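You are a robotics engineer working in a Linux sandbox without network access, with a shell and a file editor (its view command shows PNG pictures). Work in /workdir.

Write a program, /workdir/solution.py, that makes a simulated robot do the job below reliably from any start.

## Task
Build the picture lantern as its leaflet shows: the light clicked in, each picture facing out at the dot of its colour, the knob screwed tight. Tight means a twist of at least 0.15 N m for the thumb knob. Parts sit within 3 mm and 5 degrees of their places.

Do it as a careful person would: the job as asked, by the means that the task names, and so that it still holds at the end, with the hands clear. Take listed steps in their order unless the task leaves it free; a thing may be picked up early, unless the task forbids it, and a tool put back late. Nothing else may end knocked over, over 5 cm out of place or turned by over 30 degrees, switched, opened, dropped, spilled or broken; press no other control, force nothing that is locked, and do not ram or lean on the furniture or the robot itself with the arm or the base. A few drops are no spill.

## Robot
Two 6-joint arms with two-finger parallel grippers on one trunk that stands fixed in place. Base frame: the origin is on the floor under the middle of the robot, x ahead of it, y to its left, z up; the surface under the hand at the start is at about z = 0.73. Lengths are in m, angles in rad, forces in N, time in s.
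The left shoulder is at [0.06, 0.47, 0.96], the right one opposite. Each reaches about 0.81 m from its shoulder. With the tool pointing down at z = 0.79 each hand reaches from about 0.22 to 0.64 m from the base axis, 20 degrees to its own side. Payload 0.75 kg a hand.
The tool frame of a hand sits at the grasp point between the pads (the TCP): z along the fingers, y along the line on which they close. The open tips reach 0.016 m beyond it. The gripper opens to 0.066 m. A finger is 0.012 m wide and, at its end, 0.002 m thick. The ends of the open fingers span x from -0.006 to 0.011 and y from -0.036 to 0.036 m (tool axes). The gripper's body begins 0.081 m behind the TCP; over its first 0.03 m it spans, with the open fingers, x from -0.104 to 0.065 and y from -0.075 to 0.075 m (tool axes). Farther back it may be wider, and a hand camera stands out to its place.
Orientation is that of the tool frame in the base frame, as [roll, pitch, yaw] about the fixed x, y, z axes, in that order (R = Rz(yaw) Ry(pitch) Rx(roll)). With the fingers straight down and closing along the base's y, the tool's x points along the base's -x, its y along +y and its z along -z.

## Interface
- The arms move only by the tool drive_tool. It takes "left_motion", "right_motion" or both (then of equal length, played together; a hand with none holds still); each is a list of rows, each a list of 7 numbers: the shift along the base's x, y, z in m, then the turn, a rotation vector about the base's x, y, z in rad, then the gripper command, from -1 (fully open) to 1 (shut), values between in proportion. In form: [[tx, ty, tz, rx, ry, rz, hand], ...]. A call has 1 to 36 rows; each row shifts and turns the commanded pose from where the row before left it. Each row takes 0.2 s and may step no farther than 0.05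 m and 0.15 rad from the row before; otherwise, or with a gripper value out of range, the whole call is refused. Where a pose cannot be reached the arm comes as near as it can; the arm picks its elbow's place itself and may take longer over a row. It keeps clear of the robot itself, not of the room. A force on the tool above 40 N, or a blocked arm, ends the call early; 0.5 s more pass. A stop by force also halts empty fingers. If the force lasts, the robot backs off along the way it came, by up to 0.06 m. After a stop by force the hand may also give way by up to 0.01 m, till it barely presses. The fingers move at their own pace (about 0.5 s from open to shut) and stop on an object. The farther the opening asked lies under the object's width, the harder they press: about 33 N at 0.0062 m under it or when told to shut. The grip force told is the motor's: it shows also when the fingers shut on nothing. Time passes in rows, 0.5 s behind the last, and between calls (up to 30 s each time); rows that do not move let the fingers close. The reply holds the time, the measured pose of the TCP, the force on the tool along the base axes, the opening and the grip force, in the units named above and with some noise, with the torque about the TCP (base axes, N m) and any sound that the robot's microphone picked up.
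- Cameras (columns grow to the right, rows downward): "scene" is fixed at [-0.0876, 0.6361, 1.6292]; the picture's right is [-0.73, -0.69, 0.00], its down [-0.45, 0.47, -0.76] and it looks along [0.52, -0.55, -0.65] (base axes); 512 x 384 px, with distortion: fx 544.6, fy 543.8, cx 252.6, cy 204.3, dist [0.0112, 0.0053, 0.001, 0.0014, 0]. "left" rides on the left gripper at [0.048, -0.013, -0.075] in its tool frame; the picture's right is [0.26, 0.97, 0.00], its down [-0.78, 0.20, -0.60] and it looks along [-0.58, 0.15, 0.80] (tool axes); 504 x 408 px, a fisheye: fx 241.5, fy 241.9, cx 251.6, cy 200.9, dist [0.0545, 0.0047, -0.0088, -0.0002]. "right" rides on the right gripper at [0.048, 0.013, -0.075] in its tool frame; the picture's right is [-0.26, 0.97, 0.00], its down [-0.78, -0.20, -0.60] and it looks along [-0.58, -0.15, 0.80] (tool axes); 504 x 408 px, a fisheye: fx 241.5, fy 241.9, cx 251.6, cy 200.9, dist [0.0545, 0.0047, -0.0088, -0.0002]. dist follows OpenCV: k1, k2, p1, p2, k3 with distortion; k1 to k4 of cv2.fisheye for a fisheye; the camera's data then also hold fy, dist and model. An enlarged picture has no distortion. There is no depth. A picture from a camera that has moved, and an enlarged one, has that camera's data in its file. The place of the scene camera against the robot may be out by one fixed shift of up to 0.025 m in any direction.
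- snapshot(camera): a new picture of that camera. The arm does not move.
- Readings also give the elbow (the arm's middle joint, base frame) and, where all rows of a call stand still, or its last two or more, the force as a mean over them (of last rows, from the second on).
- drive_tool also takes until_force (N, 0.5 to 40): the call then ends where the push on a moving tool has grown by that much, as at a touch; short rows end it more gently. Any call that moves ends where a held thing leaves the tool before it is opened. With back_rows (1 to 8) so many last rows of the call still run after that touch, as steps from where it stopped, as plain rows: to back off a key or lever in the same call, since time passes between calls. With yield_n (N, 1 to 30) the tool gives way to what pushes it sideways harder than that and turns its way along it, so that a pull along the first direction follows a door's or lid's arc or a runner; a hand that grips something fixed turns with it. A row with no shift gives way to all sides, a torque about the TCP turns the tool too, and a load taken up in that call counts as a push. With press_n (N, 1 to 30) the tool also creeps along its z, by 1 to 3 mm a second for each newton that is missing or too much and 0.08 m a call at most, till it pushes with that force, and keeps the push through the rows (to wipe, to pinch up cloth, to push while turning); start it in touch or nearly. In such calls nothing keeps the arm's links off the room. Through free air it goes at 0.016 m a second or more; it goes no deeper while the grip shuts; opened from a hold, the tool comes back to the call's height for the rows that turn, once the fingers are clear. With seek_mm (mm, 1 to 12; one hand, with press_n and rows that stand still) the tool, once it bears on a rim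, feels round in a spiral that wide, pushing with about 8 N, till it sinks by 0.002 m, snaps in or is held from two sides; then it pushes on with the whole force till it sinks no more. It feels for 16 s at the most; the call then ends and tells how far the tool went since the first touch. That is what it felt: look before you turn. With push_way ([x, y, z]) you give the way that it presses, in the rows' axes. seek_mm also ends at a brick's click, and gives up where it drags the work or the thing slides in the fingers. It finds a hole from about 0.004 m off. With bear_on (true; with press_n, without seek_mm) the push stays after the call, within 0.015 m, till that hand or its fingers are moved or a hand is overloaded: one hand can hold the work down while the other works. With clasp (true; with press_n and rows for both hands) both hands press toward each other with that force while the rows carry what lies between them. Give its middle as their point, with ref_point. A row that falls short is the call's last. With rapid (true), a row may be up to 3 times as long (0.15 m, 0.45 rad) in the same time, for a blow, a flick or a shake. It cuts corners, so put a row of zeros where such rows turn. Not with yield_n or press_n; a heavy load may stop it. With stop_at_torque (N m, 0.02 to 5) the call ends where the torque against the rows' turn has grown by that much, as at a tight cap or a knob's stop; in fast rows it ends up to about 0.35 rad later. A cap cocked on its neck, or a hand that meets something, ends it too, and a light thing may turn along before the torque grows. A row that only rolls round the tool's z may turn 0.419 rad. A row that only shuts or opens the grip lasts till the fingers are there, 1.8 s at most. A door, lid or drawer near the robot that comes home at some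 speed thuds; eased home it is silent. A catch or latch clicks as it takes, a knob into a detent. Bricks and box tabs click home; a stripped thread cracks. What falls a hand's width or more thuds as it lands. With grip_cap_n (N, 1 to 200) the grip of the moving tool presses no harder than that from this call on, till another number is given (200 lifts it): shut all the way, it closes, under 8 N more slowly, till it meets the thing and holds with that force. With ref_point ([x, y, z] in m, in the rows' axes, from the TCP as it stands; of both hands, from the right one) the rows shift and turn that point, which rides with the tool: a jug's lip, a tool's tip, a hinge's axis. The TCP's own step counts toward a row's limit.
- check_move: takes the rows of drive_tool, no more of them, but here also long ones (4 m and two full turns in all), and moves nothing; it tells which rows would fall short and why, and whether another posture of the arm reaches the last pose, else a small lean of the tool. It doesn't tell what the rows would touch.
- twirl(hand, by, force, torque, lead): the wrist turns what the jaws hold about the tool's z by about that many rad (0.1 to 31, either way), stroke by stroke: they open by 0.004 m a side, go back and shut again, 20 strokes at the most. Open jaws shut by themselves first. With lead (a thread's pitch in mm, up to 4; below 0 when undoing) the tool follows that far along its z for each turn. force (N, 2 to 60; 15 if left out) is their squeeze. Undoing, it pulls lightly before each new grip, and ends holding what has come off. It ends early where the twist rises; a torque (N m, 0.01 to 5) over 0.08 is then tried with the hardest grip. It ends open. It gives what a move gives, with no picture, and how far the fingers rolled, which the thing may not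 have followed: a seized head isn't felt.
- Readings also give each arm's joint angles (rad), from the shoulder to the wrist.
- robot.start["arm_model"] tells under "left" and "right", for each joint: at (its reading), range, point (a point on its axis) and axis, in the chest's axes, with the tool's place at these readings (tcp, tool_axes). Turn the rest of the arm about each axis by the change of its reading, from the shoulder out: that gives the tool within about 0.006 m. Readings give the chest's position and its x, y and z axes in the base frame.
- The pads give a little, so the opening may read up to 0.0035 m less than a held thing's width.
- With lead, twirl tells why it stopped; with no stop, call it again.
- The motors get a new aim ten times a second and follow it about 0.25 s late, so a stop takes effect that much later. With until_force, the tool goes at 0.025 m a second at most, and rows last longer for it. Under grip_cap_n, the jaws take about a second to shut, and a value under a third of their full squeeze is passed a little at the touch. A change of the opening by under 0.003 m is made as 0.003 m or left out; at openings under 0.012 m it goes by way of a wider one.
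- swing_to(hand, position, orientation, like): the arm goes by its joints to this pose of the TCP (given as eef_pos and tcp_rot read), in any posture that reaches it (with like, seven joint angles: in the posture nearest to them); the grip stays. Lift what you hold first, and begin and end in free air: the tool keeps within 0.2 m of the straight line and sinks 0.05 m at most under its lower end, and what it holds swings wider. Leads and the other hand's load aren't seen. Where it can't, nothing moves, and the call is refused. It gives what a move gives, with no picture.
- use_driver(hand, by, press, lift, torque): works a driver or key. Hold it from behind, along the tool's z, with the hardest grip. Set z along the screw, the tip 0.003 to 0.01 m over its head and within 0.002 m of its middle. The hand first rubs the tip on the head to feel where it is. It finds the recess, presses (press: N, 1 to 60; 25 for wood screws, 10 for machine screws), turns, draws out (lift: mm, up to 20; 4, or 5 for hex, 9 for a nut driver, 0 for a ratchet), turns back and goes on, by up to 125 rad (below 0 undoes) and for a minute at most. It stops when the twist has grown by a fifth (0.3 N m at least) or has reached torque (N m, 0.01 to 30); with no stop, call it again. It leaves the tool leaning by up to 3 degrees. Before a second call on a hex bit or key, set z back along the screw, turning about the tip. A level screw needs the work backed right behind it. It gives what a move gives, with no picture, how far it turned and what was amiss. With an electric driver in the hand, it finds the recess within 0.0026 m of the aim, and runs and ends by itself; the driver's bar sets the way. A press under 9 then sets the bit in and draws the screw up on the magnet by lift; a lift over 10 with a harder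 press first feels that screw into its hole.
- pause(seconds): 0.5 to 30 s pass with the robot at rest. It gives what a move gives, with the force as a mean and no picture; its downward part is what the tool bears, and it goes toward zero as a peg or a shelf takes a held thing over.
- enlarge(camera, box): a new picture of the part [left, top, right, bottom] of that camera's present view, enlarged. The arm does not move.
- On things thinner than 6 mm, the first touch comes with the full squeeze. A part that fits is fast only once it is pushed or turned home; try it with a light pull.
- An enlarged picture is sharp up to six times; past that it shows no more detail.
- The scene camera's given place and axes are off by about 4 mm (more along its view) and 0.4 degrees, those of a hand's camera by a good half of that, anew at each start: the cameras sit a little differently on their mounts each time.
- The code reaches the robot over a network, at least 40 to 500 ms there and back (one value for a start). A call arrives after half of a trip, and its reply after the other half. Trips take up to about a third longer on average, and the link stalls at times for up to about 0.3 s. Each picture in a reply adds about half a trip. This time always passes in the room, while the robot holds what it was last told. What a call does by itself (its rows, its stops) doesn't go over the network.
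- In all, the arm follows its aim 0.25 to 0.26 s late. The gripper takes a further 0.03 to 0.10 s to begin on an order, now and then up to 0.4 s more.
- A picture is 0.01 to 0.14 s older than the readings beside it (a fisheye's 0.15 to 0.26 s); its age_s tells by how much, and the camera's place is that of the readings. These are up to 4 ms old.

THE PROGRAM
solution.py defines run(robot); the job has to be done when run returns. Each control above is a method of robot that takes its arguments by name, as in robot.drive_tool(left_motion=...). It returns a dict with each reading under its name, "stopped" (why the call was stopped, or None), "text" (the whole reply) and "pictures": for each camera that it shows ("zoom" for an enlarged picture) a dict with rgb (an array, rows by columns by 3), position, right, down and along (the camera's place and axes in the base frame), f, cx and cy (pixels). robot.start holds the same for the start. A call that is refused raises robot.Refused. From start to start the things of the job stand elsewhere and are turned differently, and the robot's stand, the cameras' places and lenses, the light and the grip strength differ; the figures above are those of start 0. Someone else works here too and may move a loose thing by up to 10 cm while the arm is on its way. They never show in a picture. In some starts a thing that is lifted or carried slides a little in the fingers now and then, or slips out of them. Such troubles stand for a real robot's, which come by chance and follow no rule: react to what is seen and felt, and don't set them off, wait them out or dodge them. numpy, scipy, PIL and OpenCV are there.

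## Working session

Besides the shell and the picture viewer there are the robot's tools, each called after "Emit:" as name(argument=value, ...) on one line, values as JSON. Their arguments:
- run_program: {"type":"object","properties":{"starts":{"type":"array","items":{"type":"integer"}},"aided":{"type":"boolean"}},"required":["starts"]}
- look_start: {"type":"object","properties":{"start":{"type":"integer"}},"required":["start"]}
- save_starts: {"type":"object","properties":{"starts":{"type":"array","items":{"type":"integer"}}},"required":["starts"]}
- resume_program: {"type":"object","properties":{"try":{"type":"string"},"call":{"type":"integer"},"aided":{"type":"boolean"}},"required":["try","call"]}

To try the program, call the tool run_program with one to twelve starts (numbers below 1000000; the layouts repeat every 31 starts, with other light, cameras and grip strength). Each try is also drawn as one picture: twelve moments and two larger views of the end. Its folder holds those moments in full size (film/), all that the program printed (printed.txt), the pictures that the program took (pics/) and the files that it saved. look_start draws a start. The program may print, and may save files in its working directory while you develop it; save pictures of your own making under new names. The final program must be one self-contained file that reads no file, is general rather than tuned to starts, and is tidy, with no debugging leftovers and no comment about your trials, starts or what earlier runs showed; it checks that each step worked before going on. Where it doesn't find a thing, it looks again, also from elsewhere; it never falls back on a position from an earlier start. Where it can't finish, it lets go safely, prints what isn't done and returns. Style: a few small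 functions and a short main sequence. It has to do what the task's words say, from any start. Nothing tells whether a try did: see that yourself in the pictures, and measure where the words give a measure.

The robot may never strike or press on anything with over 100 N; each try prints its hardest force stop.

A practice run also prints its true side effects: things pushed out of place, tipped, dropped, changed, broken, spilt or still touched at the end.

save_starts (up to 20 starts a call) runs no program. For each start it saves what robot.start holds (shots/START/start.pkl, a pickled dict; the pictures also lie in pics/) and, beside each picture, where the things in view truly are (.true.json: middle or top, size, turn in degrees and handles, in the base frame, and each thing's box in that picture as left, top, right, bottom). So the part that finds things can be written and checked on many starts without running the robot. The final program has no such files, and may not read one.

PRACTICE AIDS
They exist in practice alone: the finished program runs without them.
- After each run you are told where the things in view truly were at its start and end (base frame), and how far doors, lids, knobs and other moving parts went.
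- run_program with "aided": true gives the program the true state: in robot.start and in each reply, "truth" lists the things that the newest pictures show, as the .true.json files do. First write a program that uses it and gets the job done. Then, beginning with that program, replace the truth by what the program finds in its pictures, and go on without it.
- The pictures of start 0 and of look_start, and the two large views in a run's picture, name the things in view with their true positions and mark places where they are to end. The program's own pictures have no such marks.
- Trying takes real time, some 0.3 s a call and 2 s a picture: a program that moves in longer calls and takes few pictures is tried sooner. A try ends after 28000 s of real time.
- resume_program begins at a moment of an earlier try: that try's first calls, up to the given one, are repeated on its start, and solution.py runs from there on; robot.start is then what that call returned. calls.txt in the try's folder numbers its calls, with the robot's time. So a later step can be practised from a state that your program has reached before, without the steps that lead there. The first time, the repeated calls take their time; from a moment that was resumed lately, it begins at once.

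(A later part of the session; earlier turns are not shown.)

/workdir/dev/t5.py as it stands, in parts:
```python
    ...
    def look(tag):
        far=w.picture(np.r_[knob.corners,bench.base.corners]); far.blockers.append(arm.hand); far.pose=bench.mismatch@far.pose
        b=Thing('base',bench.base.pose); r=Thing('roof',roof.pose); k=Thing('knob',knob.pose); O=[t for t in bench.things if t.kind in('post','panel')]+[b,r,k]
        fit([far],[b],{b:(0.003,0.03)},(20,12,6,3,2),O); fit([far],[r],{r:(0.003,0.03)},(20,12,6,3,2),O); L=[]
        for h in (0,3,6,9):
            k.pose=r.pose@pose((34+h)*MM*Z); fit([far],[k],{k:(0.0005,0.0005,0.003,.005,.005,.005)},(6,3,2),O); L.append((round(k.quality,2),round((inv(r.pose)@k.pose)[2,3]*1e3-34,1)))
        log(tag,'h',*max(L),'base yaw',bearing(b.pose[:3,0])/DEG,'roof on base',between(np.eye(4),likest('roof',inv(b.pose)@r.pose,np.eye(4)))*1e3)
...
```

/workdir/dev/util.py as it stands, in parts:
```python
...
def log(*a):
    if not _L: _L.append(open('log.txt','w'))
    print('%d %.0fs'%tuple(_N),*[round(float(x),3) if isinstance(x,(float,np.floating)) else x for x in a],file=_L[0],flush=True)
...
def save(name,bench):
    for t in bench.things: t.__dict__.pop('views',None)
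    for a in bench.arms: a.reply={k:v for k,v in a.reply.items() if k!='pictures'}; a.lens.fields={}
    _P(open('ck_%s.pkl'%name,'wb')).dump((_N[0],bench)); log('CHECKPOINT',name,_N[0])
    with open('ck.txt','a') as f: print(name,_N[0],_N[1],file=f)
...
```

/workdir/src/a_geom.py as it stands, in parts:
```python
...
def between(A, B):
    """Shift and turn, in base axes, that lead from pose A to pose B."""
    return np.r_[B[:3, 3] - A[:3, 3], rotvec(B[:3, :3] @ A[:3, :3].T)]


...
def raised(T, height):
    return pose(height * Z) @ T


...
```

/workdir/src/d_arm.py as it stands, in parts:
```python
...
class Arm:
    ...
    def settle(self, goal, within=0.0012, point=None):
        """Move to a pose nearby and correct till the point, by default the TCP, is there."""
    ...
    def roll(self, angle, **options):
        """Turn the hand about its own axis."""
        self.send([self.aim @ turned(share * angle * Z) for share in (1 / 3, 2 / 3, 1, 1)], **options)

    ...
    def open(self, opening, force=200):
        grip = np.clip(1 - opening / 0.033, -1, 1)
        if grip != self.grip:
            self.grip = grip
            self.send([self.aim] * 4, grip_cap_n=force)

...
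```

```bash
cd /workdir && cat src/e_kinds.py dev/t3.py dev/t5.py dev/util.py tools/build.py tools/b.sh tools/lg.sh tools/kl.sh tools/mock.py tools/ed.py
```

```text
# ---------------------------------------------------------------- what is known of the parts

TABLE, BOARD = 0.73, 0.017
WORKPLACE = np.array([0.285, 0.025, TABLE])
STAND = Thing("stand", shape=box((-200, -700, 600), (177, 700, 842)))
TOP = Thing("table", shape=box((190, -900, 600), (900, 900, 730)))
LEAFLET = Thing("leaflet", shape=Shape(20).solid(square((100, 400), 730, (800, 0)), square((40, 400), 1010, (860, 0))))
IN_RACK = ([("post", pose(np.array([-70, y, 5]) * MM)) for y in (-90, -30, 30, 90)]
           + [("panel", pose(np.array([x, y, 5]) * MM, rot(np.pi * Z))) for x in (0, 72.5) for y in (-60, 60)])
SHAPES["kit"] = functools.reduce(lambda kit, part: kit.add(SHAPES[part[0]], part[1]), IN_RACK, Shape().add(SHAPES["rack"]))

# how many turns about z look alike; the tilts it may rest in; where it is gripped, its width there, the greatest lean of the grip
Kind = collections.namedtuple("Kind", "turns tilts point width lean", defaults=(None,) * 3)
KINDS = {
    "kit": Kind(1, (0,)), "rack": Kind(2, (0,)), "tray": Kind(2, (0,)),
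    "base": Kind(4, (0,), (48.7, 0, 21.5), 52.6, 50), "post": Kind(4, (0, 90), (0, 0, 68), 18, 120),
    "panel": Kind(2, (0,), (0, 0, 58), 3, 40), "plate": Kind(4, (0, 10), (0, 0, 17), 24, 50),
    "roof": Kind(4, (0, 10), (0, 0, 30.5), 32, 50), "light": Kind(360, (0, 90, 180), (0, 0, 19.5), 44, 180),
    "globe": Kind(360, (0, 40, 90, 180), (0, 0, 21), 39, 180), "knob": Kind(360, (0, 45, 90, 180), (0, 0, 7.5), 27, 180),
}

# size of a patch (mm), and its least and greatest redness, yellowness and brightness
PAINTS = {
    "base": (130, (0.15, 0.26, -0.4), (0.7, 0.9, 1)), "tray": (200, (0.08, 0.13, -0.6), (0.3, 0.4, 0.4)),
    "kit": (150, (-9, -0.25, -1.5), (-0.35, 0.25, 0.1)), "post": (25, (-9, -0.25, -1.5), (-0.35, 0.25, 0.1)),
    "plate": (100, (-0.1, -0.1, 0.2), (0.14, 0.28, 1)), "roof": (100, (-9, -0.25, -0.3), (-0.25, 0.25, 1)),
    "light": (44, (-0.3, -0.3, -9), (0.3, 0.3, -0.45)), "globe": (38, (-0.1, -0.05, 0.1), (0.14, 0.3, 1)),
    "knob": (26, (-0.1, 0.42, -2), (0.8, 9, 1)),
}
HUES = {"orange": (0.6, 0.8), "green": (-0.65, 0.75), "purple": (0.5, -0.85), "blue": (-0.75, -0.65)}


def alike(kind, T, most=360):
    """All poses that look like this one."""
    count = min(KINDS[kind].turns, most)
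    turns = np.tile(np.eye(4), (count, 1, 1))
    turns[:, :3, :3] = spin(Z, np.arange(count) * 2 * np.pi / count)
    return T @ turns


def likest(kind, T, reference):
    poses = alike(kind, T)
    return poses[np.einsum("nij,ij->n", poses[:, :3, :3], reference[:3, :3]).argmax()]


def resting(kind, spot, angle, heading, spun=0.0, level=TABLE):
    """The pose of a thing with its middle over a spot, tipped by an angle toward a heading."""
    shape, R = SHAPES[kind], rot(heading * Z) @ rot(angle * Y) @ rot((spun - heading * (angle < 1)) * Z)
    return pose([*(spot[:2] - (R @ shape.middle)[:2]), level - (shape.corners @ R[2]).min()], R)


def attitudes(kind, spot):
    """The poses in which a thing may be found at a spot."""
    turns, poses = KINDS[kind].turns, []
    for angle in KINDS[kind].tilts:
        headings = [0] if angle % 180 == 0 else range(0, 360, 90 if angle < 20 else 10 if kind == "post" else 24)
        spins = range(0, 360 // turns, 9) if angle < 20 else [0]
        poses += [resting(kind, spot, *np.radians([angle, heading, spun])) for heading in headings for spun in spins]
    return poses


def tints(view, points):
    """Redness, yellowness and brightness where these points show."""
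    r, g, b = np.moveaxis(np.log((view.sample(view.project(points)) + 4) / view.arm.grey), -1, 0)
    return np.stack([r - g, g - b, g], -1)


def painted(view, kind, points):
    shades = tints(view, points)
    return ((shades > PAINTS[kind][1]) & (shades < PAINTS[kind][2])).all(-1)


def spots(view, kind, others):
    """Places on the table where the picture has a patch of this kind's colour and size."""
    step, height = 0.004, TABLE + SHAPES[kind].middle[2] + BOARD / 2
    grid = np.stack(np.meshgrid(np.arange(0.2, 0.65 + SHAPES[kind].radius, step), np.arange(-0.62, 0.62, step), [height]), -1)[:, :, 0]
    mask = painted(view, kind, grid) & (norm(grid - view.pose[:3, 3], axis=2) < 0.5)
    mask[mask] = view.shows(grid[mask], others)
    size = round(PAINTS[kind][0] * MM / step)
    inner, outer = (cv2.blur(mask.astype(np.float32), (n, n)) for n in (size, 2 * size))
    score, found = inner - 0.8 * outer, []
    while len(found) < 3 and score.max() > 0.07:
        found.append(grid.reshape(-1, 3)[score.argmax()])
        score[norm(grid - found[-1], axis=2) < PAINTS[kind][0] * MM] = 0
    return found


def paint_share(view, thing, others):
    """How much of the thing shows its kind's colour."""
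    points = outline(view, thing, others)[0]
    if len(points) < 10:
        return 0.0
    return painted(view, thing.kind, carry(thing.pose, 0.8 * points + 0.2 * thing.shape.middle)[None]).mean()


def shade(views, points, others):
    """The usual tint of these points where they show; grey if they never do."""
    found = np.concatenate([tints(view, points[None])[0, view.shows(points, others)] for view in views])
    return np.median(found, 0) if len(found) else np.zeros(3)


def colour_names(shades):
    """The four colours, matched to four measured tints."""
    hues = unit(np.array(shades)[:, :2])
    return max(itertools.permutations(HUES), key=lambda names: sum(hue @ HUES[name] for hue, name in zip(hues, names)))
P=functools.partial
TODO=[('cal',survey_base),('find',survey_parts),('base',fetch_base),('click',fit_light),('globe',P(fit_part,kind='globe',most_lean=30)),('drag',pull_rack)]
TODO+=[('post%d'%i,P(fit_part,kind='post',index=i)) for i in range(4)]
TODO+=[('panel%d'%i,P(fit_panel,colours=c)) for i,c in enumerate([('purple','green')]*2+[('orange','blue')])]+[('back',return_rack),('panel3',P(fit_panel,colours=('orange','blue')))]
TODO+=[(k,P(fit_part,kind=k)) for k in('plate','roof')]+[('knob',fit_knob)]
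TRIES=4
def run(robot): steps(robot,[(n,P(insist,step=f) if TRIES>1 else f) for n,f in TODO])
def exp_knob(bench):
    arm,place,mouth=bench.knob; knob=arm.held; roof,=bench.all('roof'); w=bench.partner(arm)
    lag=lambda:round(float(arm.inverse(arm.aim)[5]-arm.inverse(arm.read)[5])*1e3)
    M=lambda:(arm.reply[arm.name+'_moment'][2],lag(),round(arm.width*1e3,1),arm.reply[arm.name+'_finger_force'])
    def look(tag):
        far=w.picture(np.r_[knob.corners,bench.base.corners]); far.blockers.append(arm.hand); far.pose=bench.mismatch@far.pose
        b=Thing('base',bench.base.pose); r=Thing('roof',roof.pose); k=Thing('knob',knob.pose); O=[t for t in bench.things if t.kind in('post','panel')]+[b,r,k]
        fit([far],[b],{b:(0.003,0.03)},(20,12,6,3,2),O); fit([far],[r],{r:(0.003,0.03)},(20,12,6,3,2),O); L=[]
        for h in (0,3,6,9):
            k.pose=r.pose@pose((34+h)*MM*Z); fit([far],[k],{k:(0.0005,0.0005,0.003,.005,.005,.005)},(6,3,2),O); L.append((round(k.quality,2),round((inv(r.pose)@k.pose)[2,3]*1e3-34,1)))
        log(tag,'h',*max(L),'base yaw',bearing(b.pose[:3,0])/DEG,'roof on base',between(np.eye(4),likest('roof',inv(b.pose)@r.pose,np.eye(4)))*1e3)
    def regrip(force,start=-2.6):
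        arm.open(0.045); arm.roll(start-0.1-arm.q[5]); arm.roll(0.1)
        roof.attach(None); knob.attach(roof); arm.held=None; refit(bench,arm,roof,0.006); look('open')
        G=likest('knob',roof.pose,arm.pose@turned(np.pi*X))@pose(0.054*Z,rot(np.pi*X))
        arm.settle(G,0.001); log('at',between(G,arm.pose)[:3]*1e3,*M()); arm.open(0,force); arm.send([arm.aim]*3)
    q=arm.q[5]; arm.open(0,8); arm.press(arm.pose[:3,3],2); arm.roll(2.6-q)
    for k in range(9):
        regrip(8); arm.press(arm.pose[:3,3],2); q=arm.q[5]
        try: arm.roll(2.6-q,stop_at_torque=0.1); log('stroke',arm.q[5]-q,*M(),carry(inv(roof.pose),arm.pose[:3,3])*1e3)
        except Failure: log('stopped',arm.q[5]-q,*M()); break
    regrip(8,-1.0); arm.press(arm.pose[:3,3],2); q=arm.q[5]
    for k in range(6): arm.roll(0.05); log('slip5',round((arm.q[5]-q)*1e3),*M())
    look('slipped')
    for F,T in ((2,0.3),(10,0.35),(14,0.7)):
        regrip(200,-1.0); arm.press(arm.pose[:3,3],F); log('pressed',*M()); q=arm.q[5]; L=[]
        for k in range(20):
            arm.roll(0.02); m=M(); L.append('%d:%.2f/%d'%((arm.q[5]-q)*1e3,*m[:2]))
            if 'heard' in arm.reply['text']: log(arm.reply['text'].split('heard')[1])
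            if m[0]>T: break
        log('tight ',*L[:10]); log('tight ',*L[10:]); look('tightened')
    arm.open(0.045); look('end'); arm.slide(raised(arm.pose,0.05))
TODO=[t for t in TODO if not t[0].startswith(('panel','back'))]+[('exp',exp_knob)]
import pickle,time,os
np.set_printoptions(precision=2,suppress=True,linewidth=200)
_L=[]; _N=[0,0.0]
def log(*a):
    if not _L: _L.append(open('log.txt','w'))
    print('%d %.0fs'%tuple(_N),*[round(float(x),3) if isinstance(x,(float,np.floating)) else x for x in a],file=_L[0],flush=True)
class Spy:
    def __init__(s,r): s.r=r; s.start=r.start; s.truth={}
    def __getattr__(s,n):
        if n.startswith('__') or n=='r': raise AttributeError(n)
        f=getattr(s.r,n)
        if n=='Refused': return f
        def g(**k):
            _N[0]+=1; out=f(**k); _N[1]=out.get('t',_N[1])
            if 'truth' in out and 'pictures' in out and out['pictures']: s.truth=out['truth']
            if out.get('stopped'): log('STOPPED',out['stopped'])
            return out
        return g
    def __getstate__(s): return {'start':None,'truth':{}}
    def __setstate__(s,d): s.__dict__.update(d)
def note_picture(arm,v):
    v.n=_N[0]; os.makedirs('v',exist_ok=True)
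    d={k:x for k,x in v.__dict__.items() if k not in('smooth','blockers','rgb','arm','fields')}
    d.update(png=cv2.imencode('.png',v.rgb[...,::-1].astype(np.uint8))[1],tool=v.blockers[0].pose,armname=arm.name,grey=arm.grey,lag=between(arm.read,v.read))
    pickle.dump(d,open('v/%04d.pkl'%v.n,'wb'))
_F=[0]
def note_fit(tag,views,things,others,*more):
    if more and more[-1] is False: return
    os.makedirs('o',exist_ok=True); ims=[]; _F[0]+=1
    for v in views:
        im=np.zeros((504,504,3),np.uint8); im[:v.rgb.shape[0]]=v.rgb[...,::-1]
        for t in things:
            for u in v.project(carry(t.pose,outline(v,t,others)[0])): cv2.circle(im,tuple(np.round(u).astype(int).tolist()),0,(0,0,255),-1)
        ims.append(im)
    name='o/%04d_%s_%s_%d'%(views[-1].n,tag,things[0].kind,_F[0])
    cv2.imwrite(name+'.png',np.hstack(ims))
    pickle.dump(dict(views=[(v.n,v.pose) for v in views],things=[(t.kind,t.pose) for t in things],others=[(t.kind,t.pose) for t in others if t not in things]),open(name+'.pkl','wb'))
    log(tag,[v.n for v in views],*['%s q%.2f at %s tilt %.1f yaw %.1f;'%(t.kind,getattr(t,'quality',0),(t.pose[:3,3]*1e3).round(1),tilt(t.pose)/DEG,bearing(t.pose[:3,0])/DEG) for t in things],*more)
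def note_travel(arm,goal):
    with open('droop.txt','a') as f: print(arm.name,_N[0],*arm.q.round(4),*arm.droop.round(4),*(between(goal,arm.pose)*1e3).round(1),file=f)
def note_move(arm):
    r=arm.reply; n=arm.name
    with open('moves.txt','a') as f: print(n,_N[0],*arm.inverse(arm.aim).round(5),*arm.inverse(arm.read).round(5),*r[n+'_ft_force'],*r[n+'_moment'],arm.width,r[n+'_finger_force'],file=f)
    for k in r:
        if 'sound' in k or 'hear' in k: log('SOUND',r[k])
class _P(pickle.Pickler):
    def persistent_id(s,o):
        if isinstance(o,type) and o.__name__ in('Arm','Thing','Shape','View','Bench','Lantern') : return 'c'+o.__name__
        if isinstance(o,Spy): return 'r'
        if isinstance(o,Shape):
            for k,v in SHAPES.items():
                if v is o: return 's'+k
class _U(pickle.Unpickler):
    def persistent_load(s,k): return s.robot if k=='r' else globals()[k[1:]] if k[0]=='c' else SHAPES[k[1:]]
def save(name,bench):
    for t in bench.things: t.__dict__.pop('views',None)
    for a in bench.arms: a.reply={k:v for k,v in a.reply.items() if k!='pictures'}; a.lens.fields={}
    _P(open('ck_%s.pkl'%name,'wb')).dump((_N[0],bench)); log('CHECKPOINT',name,_N[0])
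    with open('ck.txt','a') as f: print(name,_N[0],_N[1],file=f)
def restore(robot,f):
    u=_U(open(f,'rb')); u.robot=robot; _N[0],bench=u.load(); return bench
def steps(robot,todo):
    """todo: list of (name, function(bench)); resume: (run dir, name of the last step done)"""
    import traceback
    robot=Spy(robot); resume=None
    if robot.start['t']>1:
        import glob
        L=[(abs(float(l.split()[2])-robot.start['t']),-int(f.split('/')[3][:3]),f.split('/')[3],l.split()[0]) for f in glob.glob('/workdir/runs/*/ck.txt') for l in open(f)]
        resume=min(L)[2:]; print('resume',min(L))
    if resume:
        bench=restore(robot,'/workdir/runs/%s/ck_%s.pkl'%resume); todo=todo[[n for n,_ in todo].index(resume[1])+1:]
    else: bench=Bench(robot)
    for name,f in todo:
        try: f(bench)
        except Exception as e:
            log(traceback.format_exc()); print('FAILED in',name,repr(e)); return
        save(name,bench)
    print('done')
def named(bench,kind): return [t for t in bench.things if t.kind==kind]
"""build.py [dev files...] : concatenates src/*.py (+ dev/util.py + dev files) into solution.py; without dev files the '# DEV' lines are stripped"""
import sys,glob
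s=''.join(open(f).read() for f in sorted(glob.glob('/workdir/src/*.py')))
if sys.argv[1:]:
    for f in ['/workdir/dev/util.py']+sys.argv[1:]: s+='\n\n'+open(f).read()
else: s=''.join(l for l in s.splitlines(True) if not l.rstrip().endswith('# DEV'))
open('/workdir/solution.py','w').write(s.rstrip('\n')+'\n')
compile(s,'solution.py','exec')
#!/bin/bash
# b.sh [last step] : dev build; a resumed run finds its checkpoint by the time
cd /workdir; echo "" > tmp/r.py
[ -n "$1" ] && echo "TODO=TODO[:[n for n,_ in TODO].index('$1')+1]" >> tmp/r.py
python3 tools/build.py dev/t3.py tmp/r.py
#!/bin/bash
# lg.sh run_dir [skip regex] [first call] [lines]: compact log
awk -v c=${3:-0} '$1+0>=c' /workdir/runs/$1/log.txt | grep -v "^ \|^$\|spot.* q0.[0-6]\|dots\|${2:-at grip}" | sed -E 's/ +/ /g; s/\[ /\[/g; s/ \]/\]/g; s/ at \[[^;]*;//2g; s/ [0-9]+s / /; s/([0-9]\.[0-9])[0-9]([] ])/\1\2/g; s/ (light|globe) q0?\.[0-9][0-9]?//g; s/observe \[[0-9, ]*\]/obs/; s/np.float64//g' | cut -c1-170 | head -${4:-70}
grep -v "^ \|^$\|inspect\|refit\|at grip\|observe\|enter\|sink" /workdir/runs/$1/log.txt | awk -v c=${2:-0} '$1+0>=c' | sed -E 's/ +/ /g; s/\[ /[/g; s/ \]/]/g; s/ [0-9]+s / /; /tight |stroke|stopped|slip5|pressed/!s/([0-9]\.[0-9])[0-9]+([] ])/\1\2/g' | cut -c1-150 | head -100
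"""mock.py start... : runs solution.py on a kinematic stand-in (no physics, no vision) to catch errors and unreachable plans"""
import sys,pickle,json,glob,os,time,numpy as np
NAMES={'lantern base':'base','light globe':'globe','ceiling plate':'plate','lantern roof':'roof','light module':'light','thumb knob':'knob'}
def go(start):
    S={'__name__':'sol'}; exec(compile(open('/workdir/solution.py').read(),'solution.py','exec'),S); globals().update({k:v for k,v in S.items() if not k.startswith('__')})
    os.makedirs(f'/workdir/tmp/mock{start}',exist_ok=True); os.chdir(f'/workdir/tmp/mock{start}')
    st=pickle.load(open(f'/workdir/shots/{start}/start.pkl','rb')); tr={}
    for f in glob.glob(f'/workdir/shots/{start}/pics/*.true.json'):
        for t in json.load(open(f))['things']: tr[t['name']]=t
    truth={}
    for n,k in NAMES.items():
        t=tr[n]; a=t['tilt']*DEG; T=resting(k,np.array(t['centre']),a,start*1.3,(t['yaw']*DEG if a<1 else 0),t['foot_top_z'][0]); truth[k]=T
    c=np.array(tr['orange picture panel']['centre']); y=(tr['orange picture panel']['yaw']+90)*DEG
    truth['kit']=pose([c[0]+0.06*np.sin(y),c[1]-0.06*np.cos(y),TABLE],rot(y*Z)); truth['rack']=truth['kit']; truth['tray']=pose([truth['kit'][0,3],truth['kit'][1,3]-0.53,TABLE])
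    class R:
        Refused=ValueError; start=st; calls=0; pics=0; t=0
        def __init__(s): s.a={n:Arm(s,n) for n in('left','right')}; s.T={n:a.read for n,a in s.a.items()}; s.w={n:.066 for n in s.a}; s.expect=0
        def reply(s):
            d={'stopped':None,'text':'','t':s.t}; s.calls+=1
            for n,a in s.a.items():
                q=a.inverse(s.T[n]); assert a.ease(s.T[n])>-0.12,('limit',n,q)
                d.update({n+'_eef_pos':s.T[n][:3,3],n+'_tcp_rot':Rotation.from_matrix(s.T[n][:3,:3]).as_euler('xyz'),n+'_width':s.w[n],n+'_finger_force':30,n+'_ft_force':[0]*3,n+'_moment':[0]*3,
                  n+'_joint angles':np.insert(q*([-1,1,1,-1,1,-1] if n=='left' else 1),2,0)})
            return d
        def drive_tool(s,**k):
            for n in s.a:
                for r in k.get(n+'_motion',[]):
                    assert np.isfinite(r).all(); s.T[n]=nudged(s.T[n],np.array(r[:6])); s.w[n]=0.033*(1-r[6]) if r[6]<1 else s.expect; s.t+=.2
            s.t+=.7; return s.reply()
        def twirl(s,**k): d=s.reply(); d['text']='tight'; return d
        def pause(s,**k): return s.reply()
        def snapshot(s,camera,**k):
            s.pics+=1; p=dict(st['pictures'][camera]); C=s.T[camera]@s.a[camera].mount; p.update(position=C[:3,3],right=C[:3,0],down=C[:3,1],along=C[:3,2]); return {'pictures':{camera:p,'zoom':p}}
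        enlarge=snapshot
    rb=R()
    def fit_(views,things,*a,**k):
        for t in things: t.quality=1
    def locate_(views,thing,guesses,*a,**k):
        t=Thing(thing.kind,guesses[0],shape=thing.shape); t.quality=1; return [t]
    def spot_(self,arm,view,kind):
        t=Thing(kind,truth[kind]); t.quality=1; return t if view.shows(t.corners).mean()>.6 and norm(t.middle-view.pose[:3,3])<.5 else None
    jo=S['jaw_opening']
    def jo_(kind): rb.expect=KINDS[kind].width*MM; return jo(kind)
    S.update(fit=fit_,locate=locate_,quality=lambda *a,**k:1,exposure=lambda *a:1,jaw_opening=jo_,DEAD_BAND=0*DEAD_BAND,STIFFNESS=STIFFNESS*30,calibrate=lambda *a:True,note_picture=lambda arm,v:setattr(v,'n',0),note_fit=lambda *a:None,save=lambda *a:None,MOCK=True,confirm=lambda b,a,t,p,s:(setattr(t,"carrier",b.base),setattr(t,"local",p)),colour_names=lambda sh:('green','orange','purple','blue'))
    S['Bench'].spot=spot_
    t0=time.time(); print('start',start,end=': '); S['run'](rb); print('   calls',rb.calls,'pics',rb.pics,'t',round(rb.t),'cpu',round(time.time()-t0))
for a in sys.argv[1:]: go(int(a))
def sub(f,a,b,n=1):
    f='/workdir/'+f; s=open(f).read(); assert s.count(a)>=1,(f,a); open(f,'w').write(s.replace(a,b) if n==0 else s.replace(a,b,n))
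def func(f,name,new):
    """replace a top-level function or a method by name"""
    import re
    f='/workdir/'+f; s=open(f).read(); m=re.search(r'^( *)def %s\('%name,s,re.M); ind=m.group(1)
    e=re.search(r'\n+(?=%s[^ \n])'%('(?: {0,%d})'%len(ind)),s[m.end():]+'\n\nX')
    open(f,'w').write(s[:m.start()]+new.strip('\n')+s[m.end()+e.start():])
```

```bash
cd /workdir && cat src/a_geom.py src/b_shape2.py && sed -n 1,200p src/c_view.py
```

```text
"""Builds the picture lantern with two arms, guided by shape fits in the hand cameras."""
import collections
import contextlib
import functools
import itertools

import cv2
import numpy as np
from scipy.optimize import least_squares
from scipy.spatial import ConvexHull
from scipy.spatial.transform import Rotation

# ---------------------------------------------------------------- geometry

MM, DEG = 0.001, np.pi / 180
X, Y, Z = np.eye(3)
inv, norm = np.linalg.inv, np.linalg.norm


def rot(vector):
    return Rotation.from_rotvec(np.array(vector, float)).as_matrix()


def rotvec(R):
    return Rotation.from_matrix(R).as_rotvec()


def pose(position=(0, 0, 0), R=np.eye(3)):
    T = np.eye(4)
    T[:3, :3], T[:3, 3] = R, position
    return T


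def turned(vector):
    return pose(R=rot(vector))


def carry(T, points):
    return np.asarray(points, float) @ T[:3, :3].T + T[:3, 3]


def between(A, B):
    """Shift and turn, in base axes, that lead from pose A to pose B."""
    return np.r_[B[:3, 3] - A[:3, 3], rotvec(B[:3, :3] @ A[:3, :3].T)]


def nudged(T, step):
    return pose(T[:3, 3] + step[:3], rot(step[3:]) @ T[:3, :3])


def raised(T, height):
    return pose(height * Z) @ T


def backed(T, length):
    return T @ pose(-length * Z)


def unit(v):
    return v / np.maximum(norm(v, axis=-1, keepdims=True), 1e-12)


def bearing(v):
    return np.arctan2(v[1], v[0])


def wrapped(angle):
    return (angle + np.pi) % (2 * np.pi) - np.pi


def tilt(T):
    return np.arccos(np.clip(T[..., 2, 2], -1, 1))


def lathe(*profile, crease=25 * DEG, spacing=1.5):
    """A convex turned solid from (radius, height) pairs."""
    return Shape(spacing).solid(*(circle(*ring) for ring in profile), crease=crease)


def base_shape():
    shape = Shape().solid(square(75, 0), square(75, 26)).mark(circle(22.4, 26))
    for socket, dot in zip(square(46, 0), circle(63, 0, sides=4)):
        shape.mark(square(6.3, 26, socket)).mark(circle(8.5, 26, dot, 12))
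    return shape


def post_shape():
    shape = Shape().solid(square(6, 0), square(6, 12)).solid(square(5, 12), square(5, 101))
    for corner in square(5.45, 0):
        shape.solid(square(3.55, 12, corner), square(3.55, 96, corner), square(2.05, 101, corner), crease=8 * DEG)
    return shape.solid(*(circle(r, z, sides=12) for r, z in ((3, 101), (3, 105), (1.6, 108.7))), crease=35 * DEG)


def plate_shape():
    shape = Shape().solid(square(57, 0), square(57, 7)).solid(square(12, 7), square(12, 19), square(10, 22))
    for hole in square(46, 0):
        shape.mark(circle(3.7, 7, hole, 12))
    return shape.add(lathe((3.9, 22), (3.9, 48.8), (3, 50)))


def roof_shape():
    shape = Shape().solid(square(60, 0), square(60, 3), square(16, 22), crease=8 * DEG)
    return shape.solid(square(16, 22), square(16, 34)).mark(circle(4.7, 34, sides=12))


def pad_shape(opening):
    """The outlines of the two finger pads, in the tool frame."""
    shape = Shape(1.0)
    corners = np.array([(9.85, -0.1, 16), (-0.3, -0.1, 15.1), (18.7, 2.9, -12.3), (-11, 2.9, -14.9),
                        (3.5, 1.7, -2.2), (6.6, 3.4, -18.2), (-2.5, 3.4, -18.9)]) * MM + opening / 2 * Y
    shape.corners = np.r_[corners, corners * [1, -1, 1]]
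    for side, (a, b) in itertools.product((1, -1), ((0, 1), (0, 2), (1, 3), (4, 5), (4, 6))):
        shape.line(corners[a] * [1, side, 1], corners[b] * [1, side, 1], -side * Y, -side * Y)
    return shape


@functools.cache
def hand_shape(opening_mm, fingers_only=False):
    """Fingers, rail, wrist and cameras, in the tool frame."""
    shape = Shape(7, margin=1.0)
    for side in (1, -1):
        shape.solid(*(square((wide, thick / 2), z, (at, side * (opening_mm + thick) / 2))
                      for z, at, wide, thick in ((16, 3.5, 6.5, 2.5), (-42, 6, 22, 21), (-81, 6, 22, 21))))
    if not fingers_only:
        shape.solid(square((25, 75), -81), square((25, 75), -115)).solid(square((32, 36), -115), square((32, 36), -230))
        shape.solid(square((17, 24), -68, (48, 0)), square((17, 24), -108, (48, 0)))
        shape.solid(square((15, 30), -108, (-92, 0)), square((45, 30), -162, (-75, 0)))
    return shape


def box(low, high):
    low, high = np.array(low), np.array(high)
    return Shape(10).solid(*(square((high - low)[:2] / 2, z, (high + low)[:2] / 2) for z in (low[2], high[2])))


SHAPES = {
    "base": base_shape(), "post": post_shape(), "plate": plate_shape(), "roof": roof_shape(),
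    "light": lathe((22, 0), (22, 24)).add(lathe((16, 24), (16, 31), (14.5, 33), crease=60 * DEG)),
    "globe": lathe((19.5, 0), (19.5, 32.5), (16, 40), (7, 43), crease=60 * DEG).mark(circle(16.6, 0), -Z),
    "knob": lathe((13.8, 0), (13.8, 13), (10.6, 17), (5.5, 19), crease=60 * DEG).mark(circle(4, 0, sides=12), -Z),
    "panel": Shape().solid(square((1.5, 40.5), 0), square((1.5, 40.5), 88)),
    "rack": Shape(5).solid(square((110, 125), 0), square((110, 125), 17)),
    "tray": Shape(5).solid(square((110, 145), 0), square((110, 145), 17)),
}


class Thing:
    """A shape with a pose, either in the room or on whatever carries it."""

    def __init__(self, kind, T=np.eye(4), carrier=None, shape=None):
        self.kind, self.shape, self.local, self.carrier = kind, shape or SHAPES[kind], T, carrier

    @property
    def pose(self):
        return self.local if self.carrier is None else self.carrier.pose @ self.local

    @pose.setter
    def pose(self, T):
        self.local = T if self.carrier is None else inv(self.carrier.pose) @ T

    @property
    def middle(self):
        return carry(self.pose, self.shape.middle)

    @property
    def corners(self):
        return carry(self.pose, self.shape.corners)

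    def attach(self, carrier):
        T, self.carrier = self.pose, carrier
        self.pose = T

    def hides(self, eye, points):
        back = inv(self.pose)
        return self.shape.hides(carry(back, eye), carry(back, points))

    def gap(self, shape, T):
        """About how far another shape at pose T stays from this thing."""
        M = inv(self.pose) @ T
        rough = self.shape.distance(carry(M, [shape.middle])) - shape.radius
        if rough > 0.045:
            return rough
        return min(self.shape.distance(carry(M, shape.points)), shape.distance(carry(inv(M), self.shape.points)))

# ---------------------------------------------------------------- pictures and shape fitting

class View:
    """A picture with its camera's pose and lens."""

    def __init__(self, picture):
        self.rgb = np.asarray(picture["rgb"], np.float32)
        axes = np.c_[picture["right"], picture["down"], picture["along"]]
        self.pose = pose(picture["position"], Rotation.from_matrix(axes).as_matrix())
        self.focal = np.array([picture["f"], picture.get("fy", picture["f"])])
        self.centre = np.array([picture["cx"], picture["cy"]])
        self.dist = np.array(picture.get("dist", np.zeros(4)))
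        self.fisheye = picture.get("model") == "fisheye"
        self.size = np.array(self.rgb.shape[1::-1])
        self.smooth, self.blockers, self.fields = cv2.GaussianBlur(self.rgb, (0, 0), 0.7), [], {}

    def project(self, points):
        local = (points - self.pose[:3, 3]) @ self.pose[:3, :3]
        flat, k = local[..., :2], self.dist
        if self.fisheye:
            radius = norm(flat, axis=-1, keepdims=True) + 1e-12
            angle = np.arctan2(radius, local[..., 2:]).clip(0, 1.5)
            flat = flat / radius * angle * np.polyval([*k[::-1], 1], angle ** 2)
        else:
            flat = flat / np.maximum(local[..., 2:], 1e-3)
            flat = flat * np.polyval([k[1], k[0], 1], (flat ** 2).sum(-1, keepdims=True).clip(0, 2))
        return flat * self.focal + self.centre

    def scale(self, point):
        """Pixels per metre at this point."""
        return norm(self.project(point + 1e-4 * np.eye(3)) - self.project(point)) / 1e-4 / np.sqrt(2)

    def shows(self, points, others=()):
        """Which points are in the picture and not hidden by the fingers or other things."""
        eye, shown = self.pose[:3, 3], self.inside(self.project(points))
        sight = unit(points - eye)
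        for other in (*self.blockers, *others):
            near = shown & (norm(np.cross(sight, other.middle - eye), axis=1) < other.shape.radius)
            if near.any():
                shown[near] = ~other.hides(eye, points[near])
        return shown

    def inside(self, pixels, border=3):
        return ((pixels > border) & (pixels < self.size - 1 - border)).all(-1)

    def sample(self, pixels, image=None):
        image = self.smooth if image is None else image
        return cv2.remap(image, pixels.astype(np.float32), None, cv2.INTER_LINEAR, borderMode=cv2.BORDER_REPLICATE)

    def agreement(self, points, directions, shrink, shifts=0):
        """How clearly the shrunk picture has edges of these directions at these points."""
        if shrink not in self.fields:
            image = np.sqrt(cv2.GaussianBlur(self.rgb, (0, 0), 0.5 / shrink) + 8)
            image = cv2.warpAffine(image, np.eye(2, 3) * shrink, tuple((self.size * shrink).astype(int).tolist()))
            gx, gy = cv2.Sobel(image, -1, 1, 0) / 8, cv2.Sobel(image, -1, 0, 1) / 8
            xx, yy, xy = (gx * gx).sum(2), (gy * gy).sum(2), (gx * gy).sum(2)
            self.fields[shrink] = cv2.GaussianBlur(np.dstack([xx - yy, 2 * xy]) / (xx + yy + 0.06)[..., None], (0, 0), 0.8)
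        pixels = self.project(points)
        a, b = unit(self.project(points + 1e-4 * directions) - pixels).T
        field = cv2.remap(self.fields[shrink], ((pixels[None] + shifts) * shrink).astype(np.float32), None, cv2.INTER_LINEAR)
        return (field * np.c_[b * b - a * a, -2 * a * b]).sum(2)


def find_edges(view, points, directions, reach):
    """Across each model edge: its normal and the places and strengths of the three clearest steps."""
    pixels = view.project(points)
    along = unit(view.project(points + 0.2 * MM * directions) - pixels)
    across = along[:, ::-1] * [1, -1]
    steps = np.arange(-reach - 1.5, reach + 2, 0.5)
    line = pixels[:, None] + steps[None, :, None] * across[:, None]
    profile = np.sqrt(sum(view.sample(line + k * along[:, None]) for k in (-2, -1, 0, 1, 2)) / 5 + 8)
    slope = norm(profile[:, 2:] - profile[:, :-2], axis=2)
    left, middle, right = slope[:, :-2], slope[:, 1:-1], slope[:, 2:]
    peaks = np.where((middle > left) & (middle >= right), middle, 0)
    places = steps[2:-2] + 0.25 * (right - left) / np.maximum(2 * middle - left - right, 1e-6)
    best = np.argsort(-peaks, axis=1)[:, :3]
    places = np.take_along_axis(places, best, 1) + (pixels * across).sum(1, keepdims=True)
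    return across, places, np.take_along_axis(peaks, best, 1)


def outline(view, thing, others):
    """The thing's edge points that show in the view, with their directions, in its own frame."""
    points, directions = thing.shape.seen(carry(inv(thing.pose), view.pose[:3, 3]))
    shown = view.shows(carry(thing.pose, points), [other for other in others if other is not thing])
    return points[shown], directions[shown]


def edge_terms(view, world, edges, scale):
    """Per model point: the pixels to its edge, their change per metre and a weight."""
    across, places, strengths = edges
    pixels = view.project(world)
    gaps = places - (pixels * across).sum(1, keepdims=True)
    weights = strengths / (strengths + 0.3) / (1 + (gaps / scale) ** 2)
    pick = np.arange(len(gaps)), weights.argmax(1)
    slopes = ((view.project(world + 1e-5 * np.eye(3)[:, None]) - pixels) * across).sum(2).T / 1e-5
    return gaps[pick], slopes, weights[pick] / max(scale, 1.0) / 2


def quality(views, thing, others=(), fineness=1800, enough=0.3):
    """The share of the thing's edges that the pictures bear out."""
    hits = [0.0] * 5
    for view in views:
        points, directions = outline(view, thing, others)
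        if len(points):
            shrink = round(np.clip(fineness / view.scale(thing.middle), 0.2, 1), 1)
            hits += view.agreement(carry(thing.pose, points), directions @ thing.pose[:3, :3].T, shrink)[0].tolist()
    return np.clip(np.array(hits) / enough, -1, 1).mean()


def exposure(view, thing, others=()):
    """The share of the thing's outline that isn't hidden or out of the picture."""
    return len(outline(view, thing, others)[0]) / (1 + len(thing.shape.seen(carry(inv(thing.pose), view.pose[:3, 3]))[0]))


def fit(views, things, doubts, reaches=(12, 6, 3, 2), others=()):
    """Move the bodies named in doubts (things or cameras) till the things' edges lie on those in the pictures."""
    bodies, spreads = list(doubts), np.concatenate([np.repeat(d, 6 // len(d)) for d in doubts.values()])
    moved = np.zeros((len(bodies), 6))
    for reach in reaches:
        found = []
        for view, thing in itertools.product(views, things):
            points, directions = outline(view, thing, others)
            if len(points) > 5:
                edges = find_edges(view, carry(thing.pose, points), directions @ thing.pose[:3, :3].T, reach)
                found.append((view, thing, points, edges))
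        for scale in reach * np.array([1, 0.7, 0.5, 0.4]):
            A, b = [np.diag(1 / spreads)], [-moved.ravel() / spreads]
            for view, thing, points, edges in found:
                world = carry(thing.pose, points)
                gaps, slopes, weights = edge_terms(view, world, edges, scale)
                signs = [(body is thing or body is thing.carrier) - (body is view) for body in bodies]
                rows = [sign * np.c_[slopes, np.cross(world - body.pose[:3, 3], slopes)] for sign, body in zip(signs, bodies)]
                A.append(np.hstack(rows) * weights[:, None])
                b.append(gaps * weights)
            A, b = np.concatenate(A), np.concatenate(b)
            steps = np.linalg.solve(A.T @ A, A.T @ b).reshape(-1, 6)
            moved += steps
            for body, step in zip(bodies, steps):
                body.pose = nudged(body.pose, step)
    for thing in things:
        thing.quality = quality(views, thing, others)


def search(view, shape, guesses, span, keep, others=()):
    """The best places for the shape, shifting each guess across the line of sight."""
    eye, middle, found = view.pose[:3, 3], carry(guesses[0], shape.middle), []
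    axes = np.linalg.svd([middle - eye])[2][1:]
    step = max(min(span / 12, shape.radius / 12), 1.5 / view.scale(middle))
    shrink = 1.5 / (step * view.scale(middle))
    grid = np.array(list(itertools.product(np.arange(-span, span + step / 2, step), repeat=2)))
    for T in guesses:
        points, directions = outline(view, Thing("guess", T, shape=shape), others)
        if len(points) < 10:
            continue
        stride = len(points) // 200 + 1
        points, directions = carry(T, points[::stride]), directions[::stride] @ T[:3, :3].T
        slopes = (view.project(points + 1e-4 * axes[:, None]) - view.project(points)) / 1e-4
        scores = view.agreement(points, directions, shrink, np.tensordot(grid, slopes, 1)).mean(1)
        for _ in range(2):
            best = scores.argmax()
            found.append((scores[best], pose(grid[best] @ axes) @ T))
            scores[norm(grid - grid[best], axis=1) < 3 * step] = -1
    return [T for _, T in sorted(found, key=lambda f: -f[0])[:keep]], 1 / shrink


def locate(views, thing, guesses, span, doubt=(0.02, 0.1), others=(), keep=4):
    """Trial copies of the thing, fitted from the most promising places near the guesses."""
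    others = [other for other in others if other is not thing]
    places, coarse = search(views[0], thing.shape, guesses, span, keep, others)
    trials = [Thing(thing.kind, T, shape=thing.shape) for T in places]
    for trial in trials:
        fit(views, [trial], {trial: doubt}, (int(2 * coarse) + 5, 6, 3, 2), others)

    def merit(trial):
        evidence = sum(len(outline(view, trial, others)[0]) for view in views)
        return (trial.quality + quality(views, trial, others, 4000, 0.7)) * evidence ** 0.25

    return sorted(trials, key=merit, reverse=True)
```

```bash
cd /workdir && python3 tools/build.py dev/t3.py dev/t5.py && python3 tools/mock.py 15 2>&1 | tail -5
```

```text
start 15: done
   calls 525 pics 169 t 1012 cpu 6
```

Emit:
resume_program(try="019_start15", call=470)

```text
start 15: the program ran to its end; ended at 1130 s after 158 calls; force stops 0; side effects: none; picture: runs/030_start15/film.png
truly, at the start (base frame, m): lantern base middle [0.59, 0.029, 0.743], turned -82.0 degrees; corner post middle [0.501, 0.371, 0.79], turned -95.0 degrees; corner post middle [0.496, 0.311, 0.79], turned -95.0 degrees; corner post middle [0.491, 0.252, 0.79], turned -95.0 degrees; corner post middle [0.487, 0.192, 0.79], turned -95.0 degrees; blue picture panel middle [0.641, 0.33, 0.779], turned -95.0 degrees; orange picture panel middle [0.569, 0.336, 0.779], turned -95.0 degrees; green picture panel middle [0.559, 0.216, 0.779], turned -95.0 degrees; purple picture panel middle [0.631, 0.21, 0.779], turned -95.0 degrees; light globe middle [0.423, -0.035, 0.751], turned 161.0 degrees; ceiling plate middle [0.556, -0.176, 0.772], turned 141.0 degrees; lantern roof middle [0.611, -0.362, 0.764], turned -149.0 degrees; light module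 middle [0.49, -0.335, 0.752], turned 180.0 degrees; thumb knob middle [0.422, -0.235, 0.739], turned 12.0 degrees; lantern roof board middle [0.56, -0.245, 0.738], turned -90.0 degrees; lantern wall board middle [0.564, 0.276, 0.738], turned -95.0 degrees
truly, at the end (base frame, m): lantern base middle [0.281, 0.035, 0.743], turned -71.0 degrees; corner post middle [0.435, -0.12, 0.739], turned 91.0 degrees; corner post middle [0.187, -0.058, 0.739], turned -139.0 degrees; corner post middle [0.219, 0.056, 0.802], turned -161.0 degrees; corner post middle [0.306, 0.086, 0.802], turned -161.0 degrees; blue picture panel middle [0.601, 0.374, 0.779], turned -100.0 degrees; orange picture panel middle [0.53, 0.387, 0.779], turned -100.0 degrees; green picture panel middle [0.509, 0.269, 0.779], turned -100.0 degrees; purple picture panel middle [0.581, 0.256, 0.779], turned -100.0 degrees; light globe middle [0.282, 0.036, 0.791], turned 141.0 degrees; ceiling plate middle [0.319, -0.083, 0.769], turned 109.0 degrees; lantern roof middle [0.319, -0.083, 0.769], turned -71.0 degrees; light module middle [0.281, 0.035, 0.761], turned -123.0 degrees; thumb knob middle [0.322, -0.091, 0.801], turned 172.0 degrees; lantern wall board middle [0.519, 0.328, 0.738], turned -100.0 degrees; lantern roof board middle [0.56, -0.245, 0.738], turned -90.0 degrees
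resume (1.0, -19, '019_start15', 'post3')
trying again: the roof isn't where it was
FAILED in exp AttributeError("'NoneType' object has no attribute 'attach'")
```

```bash
cd /workdir && bash tools/kl.sh 030_start15 | head -60; tail -30 runs/030_start15/calls.txt | cut -c1-220
```

```text
478 plan plate right 0.3 10.0 10.651
487 shut 23.0 31.4 [0.2 1.1 0.0 3. 0.0 1.7]
502 align [-1.0 -3.6 4.1 0.5 1. -5.9] change [1.4 -0.3 0.1 2.8 -0.9 -0.9]
505 align [-0.2 -1.9 -1.2 -2.5 -3.4 -3.4] change [-0.7 0.5 -0.4 -0.2 -1.4 -1.2]
513 rubbed [-0.0 -0.3 0.9 -0.4 0.4 0.5]
515 seated? [0.2 -0.0 1.3 4.0 3.2 1.0]
520 released [0.0 -0.1 1.4 3.1 -1.0 5.9]
520 CHECKPOINT plate 520
527 plan roof right 0.2 0.2 0.181
536 shut 30.8 32.3 [-0.4 -0.4 -2.0 2.9 0.3 3.4]
550 align [-0.1 -1.8 3.0 -2.2 2. 2.5] change [-0.4 0.0 0.3 -0.2 -1.5 -2.3]
564 seated? [-0.5 1.2 0.9 12.1 -4.6 -3.5]
569 released [-0.4 0.8 1. 2.2 0.4 -4.5]
569 CHECKPOINT roof 569
576 plan knob right 0.4 1.2 0.544
586 shut 25.7 32.2 [-0.3 -0.3 0.5 -5.2 1.4 -6.4]
600 align [2.3 -0.5 -0.0 -3.2 -0.8 1.8] change [-0.2 -0.4 0.1 -0.1 -1.8 1.6]
610 on stud [0.4 -0.0 7.7 2.5 4.0 3.5]
610 CHECKPOINT knob 610
617 RETRY the roof isn't where it was
628 Traceback (most recent call last):
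AttributeError: 'NoneType' object has no attribute 'attach'
599 1059.5 s enlarge
600 1060.2 s enlarge
601 1062.3 s drive_tool
602 1063.7 s drive_tool
603 1065.0 s drive_tool
604 1066.3 s drive_tool
605 1067.7 s drive_tool
606 1069.0 s drive_tool
607 1070.3 s drive_tool
608 1071.6 s drive_tool
609 1072.0 s enlarge
610 1072.6 s enlarge
611 1074.7 s drive_tool
612 1080.1 s drive_tool
613 1082.4 s drive_tool
614 1090.5 s drive_tool
615 1092.2 s drive_tool
616 1094.0 s drive_tool
617 1094.4 s snapshot
618 1096.1 s drive_tool
619 1098.0 s drive_tool
620 1100.3 s drive_tool
621 1105.2 s drive_tool
622 1106.5 s drive_tool
623 1114.7 s drive_tool
624 1115.8 s drive_tool
625 1117.8 s drive_tool
626 1126.0 s drive_tool
627 1127.7 s drive_tool
628 1129.4 s drive_tool
```

View /workdir/runs/030_start15/film.png

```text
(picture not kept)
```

```bash
cd /workdir && cat tools/mv.py; grep -E "^right (60[6-9]|61[0-6]) " runs/030_start15/moves.txt; ls runs/030_start15; ls runs/030_start15/film
```

```text
import sys,numpy as np
np.set_printoptions(linewidth=200,suppress=True)
run,name,a,b=sys.argv[1:5]
D=np.array([[float(x) for x in l.split()[1:]] for l in open(f'/workdir/runs/{run}/moves.txt') if l.startswith(name)])
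f=lambda v:' '.join('%.0f'%x for x in v*1e3)
for p,d in zip(D,D[1:]):
    if int(a)<=d[0]<=int(b): print(int(d[0]),'dq',f(d[7:13]-p[7:13]),'| E',f(d[1:7]-d[7:13]))
print(D[D[:,0]<=int(b)][-1,7:13].round(2))
right 606 1.14332 0.78384 0.82328 -0.02417 1.51337 -0.03031 1.13828 0.79243 0.8242 -0.02236 1.51716 -0.03512 -0.9 -2.0 2.7 0.04 -0.12 -0.08 0.0257 32.1
right 607 1.14332 0.78437 0.83031 -0.02621 1.50776 -0.02956 1.13823 0.7927 0.82371 -0.02228 1.51538 -0.03514 1.9 5.0 8.5 -0.15 -0.02 -0.05 0.0257 32.2
right 608 1.14332 0.785 0.83717 -0.02822 1.50354 -0.02881 1.13833 0.79159 0.82544 -0.02218 1.51176 -0.03496 2.4 4.7 10.0 -0.18 0.01 -0.04 0.0257 31.6
right 611 1.14347 0.78966 0.84709 -0.02782 1.50117 -0.0287 1.13895 0.78293 0.84188 -0.02403 1.49989 -0.03595 -2.7 -4.3 9.7 0.09 -0.05 0.05 0.0257 32.4
right 612 1.14347 0.78966 0.84709 -0.02782 1.50117 2.62485 1.14424 0.79093 0.82948 -0.03138 1.51221 2.6154 -1.3 -4.7 7.5 0.15 0.07 0.06 0.0257 31.9
right 613 1.14347 0.78966 0.84709 -0.02782 1.50117 2.62485 1.14403 0.79308 0.82616 -0.03075 1.51033 2.61721 1.6 4.6 0.6 0.02 -0.07 0.0 0.0445 0.0
right 614 1.14347 0.78966 0.84709 -0.02782 1.50117 -2.67368 1.14725 0.81171 0.83663 -0.0254 1.51586 -2.26458 -1.7 -3.9 -0.4 0.05 0.0 -0.03 0.0445 0.0
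right 615 1.14347 0.78966 0.84709 -0.02782 1.50117 -2.67368 1.14689 0.81262 0.83641 -0.03038 1.51809 -2.66989 -4.0 -7.6 -1.4 0.07 -0.02 -0.07 0.0445 0.0
right 616 1.14347 0.78966 0.84709 -0.02782 1.50117 -2.57368 1.14646 0.81257 0.83419 -0.02884 1.52347 -2.58153 -4.3 -8.7 -0.8 0.05 -0.03 0.05 0.0445 0.1
calls.txt
ck.txt
ck_knob.pkl
ck_plate.pkl
ck_roof.pkl
droop.txt
film
film.png
log.txt
moves.txt
o
pics
printed.txt
solution.py
v
00_828s.png
01_875s.png
02_875s.png
03_927s.png
04_927s.png
05_975s.png
06_975s.png
07_1028s.png
08_1028s.png
09_1082s.png
10_1082s.png
11_1130s.png
```

```bash
cd /workdir && python3 -c "
from PIL import Image
ims=[Image.open('runs/030_start15/film/'+n) for n in('08_1028s.png','09_1082s.png','11_1130s.png')]
print(ims[0].size)
w,h=ims[0].size
o=Image.new('RGB',(3*420,480))
for i,m in enumerate(ims): o.paste(m.crop((int(w*.55),int(h*.3),int(w*.55)+int(w*.273),int(h*.3)+int(w*.3125))).resize((420,480),Image.LANCZOS),(420*i,0))
o.save('tmp/a.png')"; ls runs/030_start15/pics | tail -5; ls runs/030_start15/o | tail -4; sed -n '/^608/,$p' runs/030_start15/log.txt | cut -c1-260 | head -12
```

```text
(640, 400)
666_zoom.png
667_zoom.json
667_zoom.png
675_right.json
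675_right.png
0610_observe_knob_30.pkl
0610_observe_knob_30.png
0617_refit_roof_31.pkl
0617_refit_roof_31.png
608 1072s enter -1.288 [-1.09  1.44  3.49  5.93]
610 1072s observe [609, 610] knob q0.88 at [293.6  30.8 898.4] tilt 0.4 yaw -36.4; base q0.94 at [292.4  30.7 733.4] tilt 0.3 yaw 8.4; post q0.92 at [331.3  83.  748.1] tilt 0.3 yaw -81.6; post q0.95 at [240.2  69.6 748.6] tilt 0.3 yaw -81.6; post q0.92 at [25
610 1072s on stud [ 0.47 -0.08  7.76  2.58  4.06  3.57]
610 1072s CHECKPOINT knob 610
617 1094s refit [617] roof q0.03 at [299.6  26.8 855. ] tilt 0.6 yaw -171.4; [ 6.57 -4.18 -1.65 -7.87 -3.84  4.58]
617 1094s RETRY the roof isn't where it was
628 1129s Traceback (most recent call last):
  File "solution.py", line 1546, in steps
    try: f(bench)
         ~^^^^^^^
  File "solution.py", line 1465, in insist
    return step(bench)
```

View /workdir/tmp/a.png

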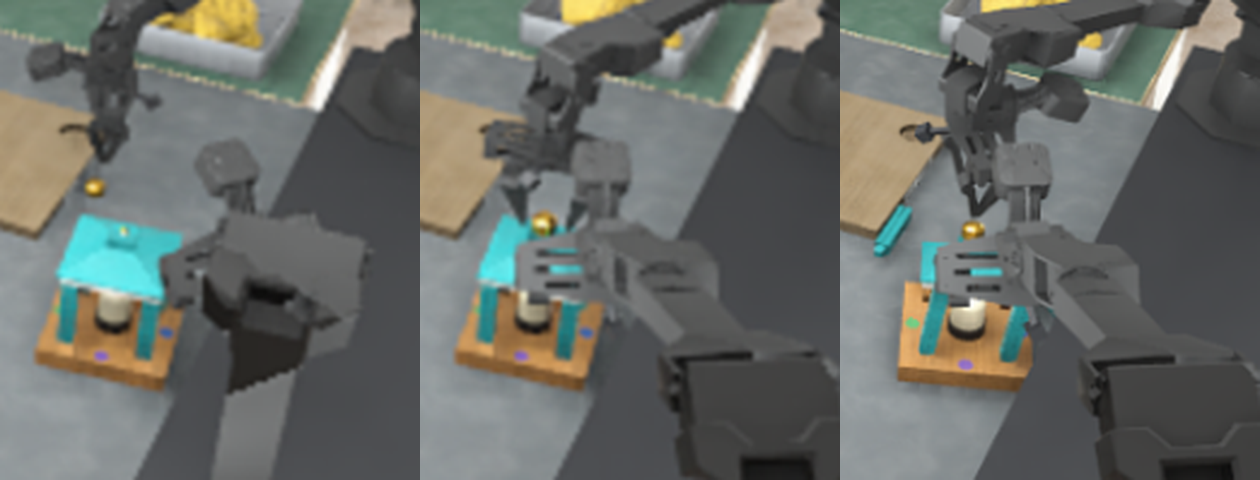

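```bash
cd /workdir && python3 - <<'E'
import sys; sys.path.insert(0,'tools'); from ed import *
sub('dev/t5.py',"arm.open(0.045); arm.roll(start-0.1-arm.q[5]); arm.roll(0.1)","T=arm.pose; arm.open(0.066); log('sank',between(T,arm.pose)[:3]*1e3); arm.settle(raised(T,0.015),0.003); arm.roll(start-0.1-arm.q[5]); arm.roll(0.1)")
sub('dev/t5.py',"arm.settle(G,0.001);","arm.settle(raised(G,0.005),0.002); arm.settle(G,0.001);")
sub('dev/t5.py',"arm.open(0.045); look('end')","arm.open(0.066); look('end')")
open('dev/t5.py','a').write("TRIES=1\n")
E
python3 tools/build.py dev/t3.py dev/t5.py && python3 tools/mock.py 15 2>&1 | tail -5
```

```text
start 15: done
   calls 560 pics 169 t 1053 cpu 5
```

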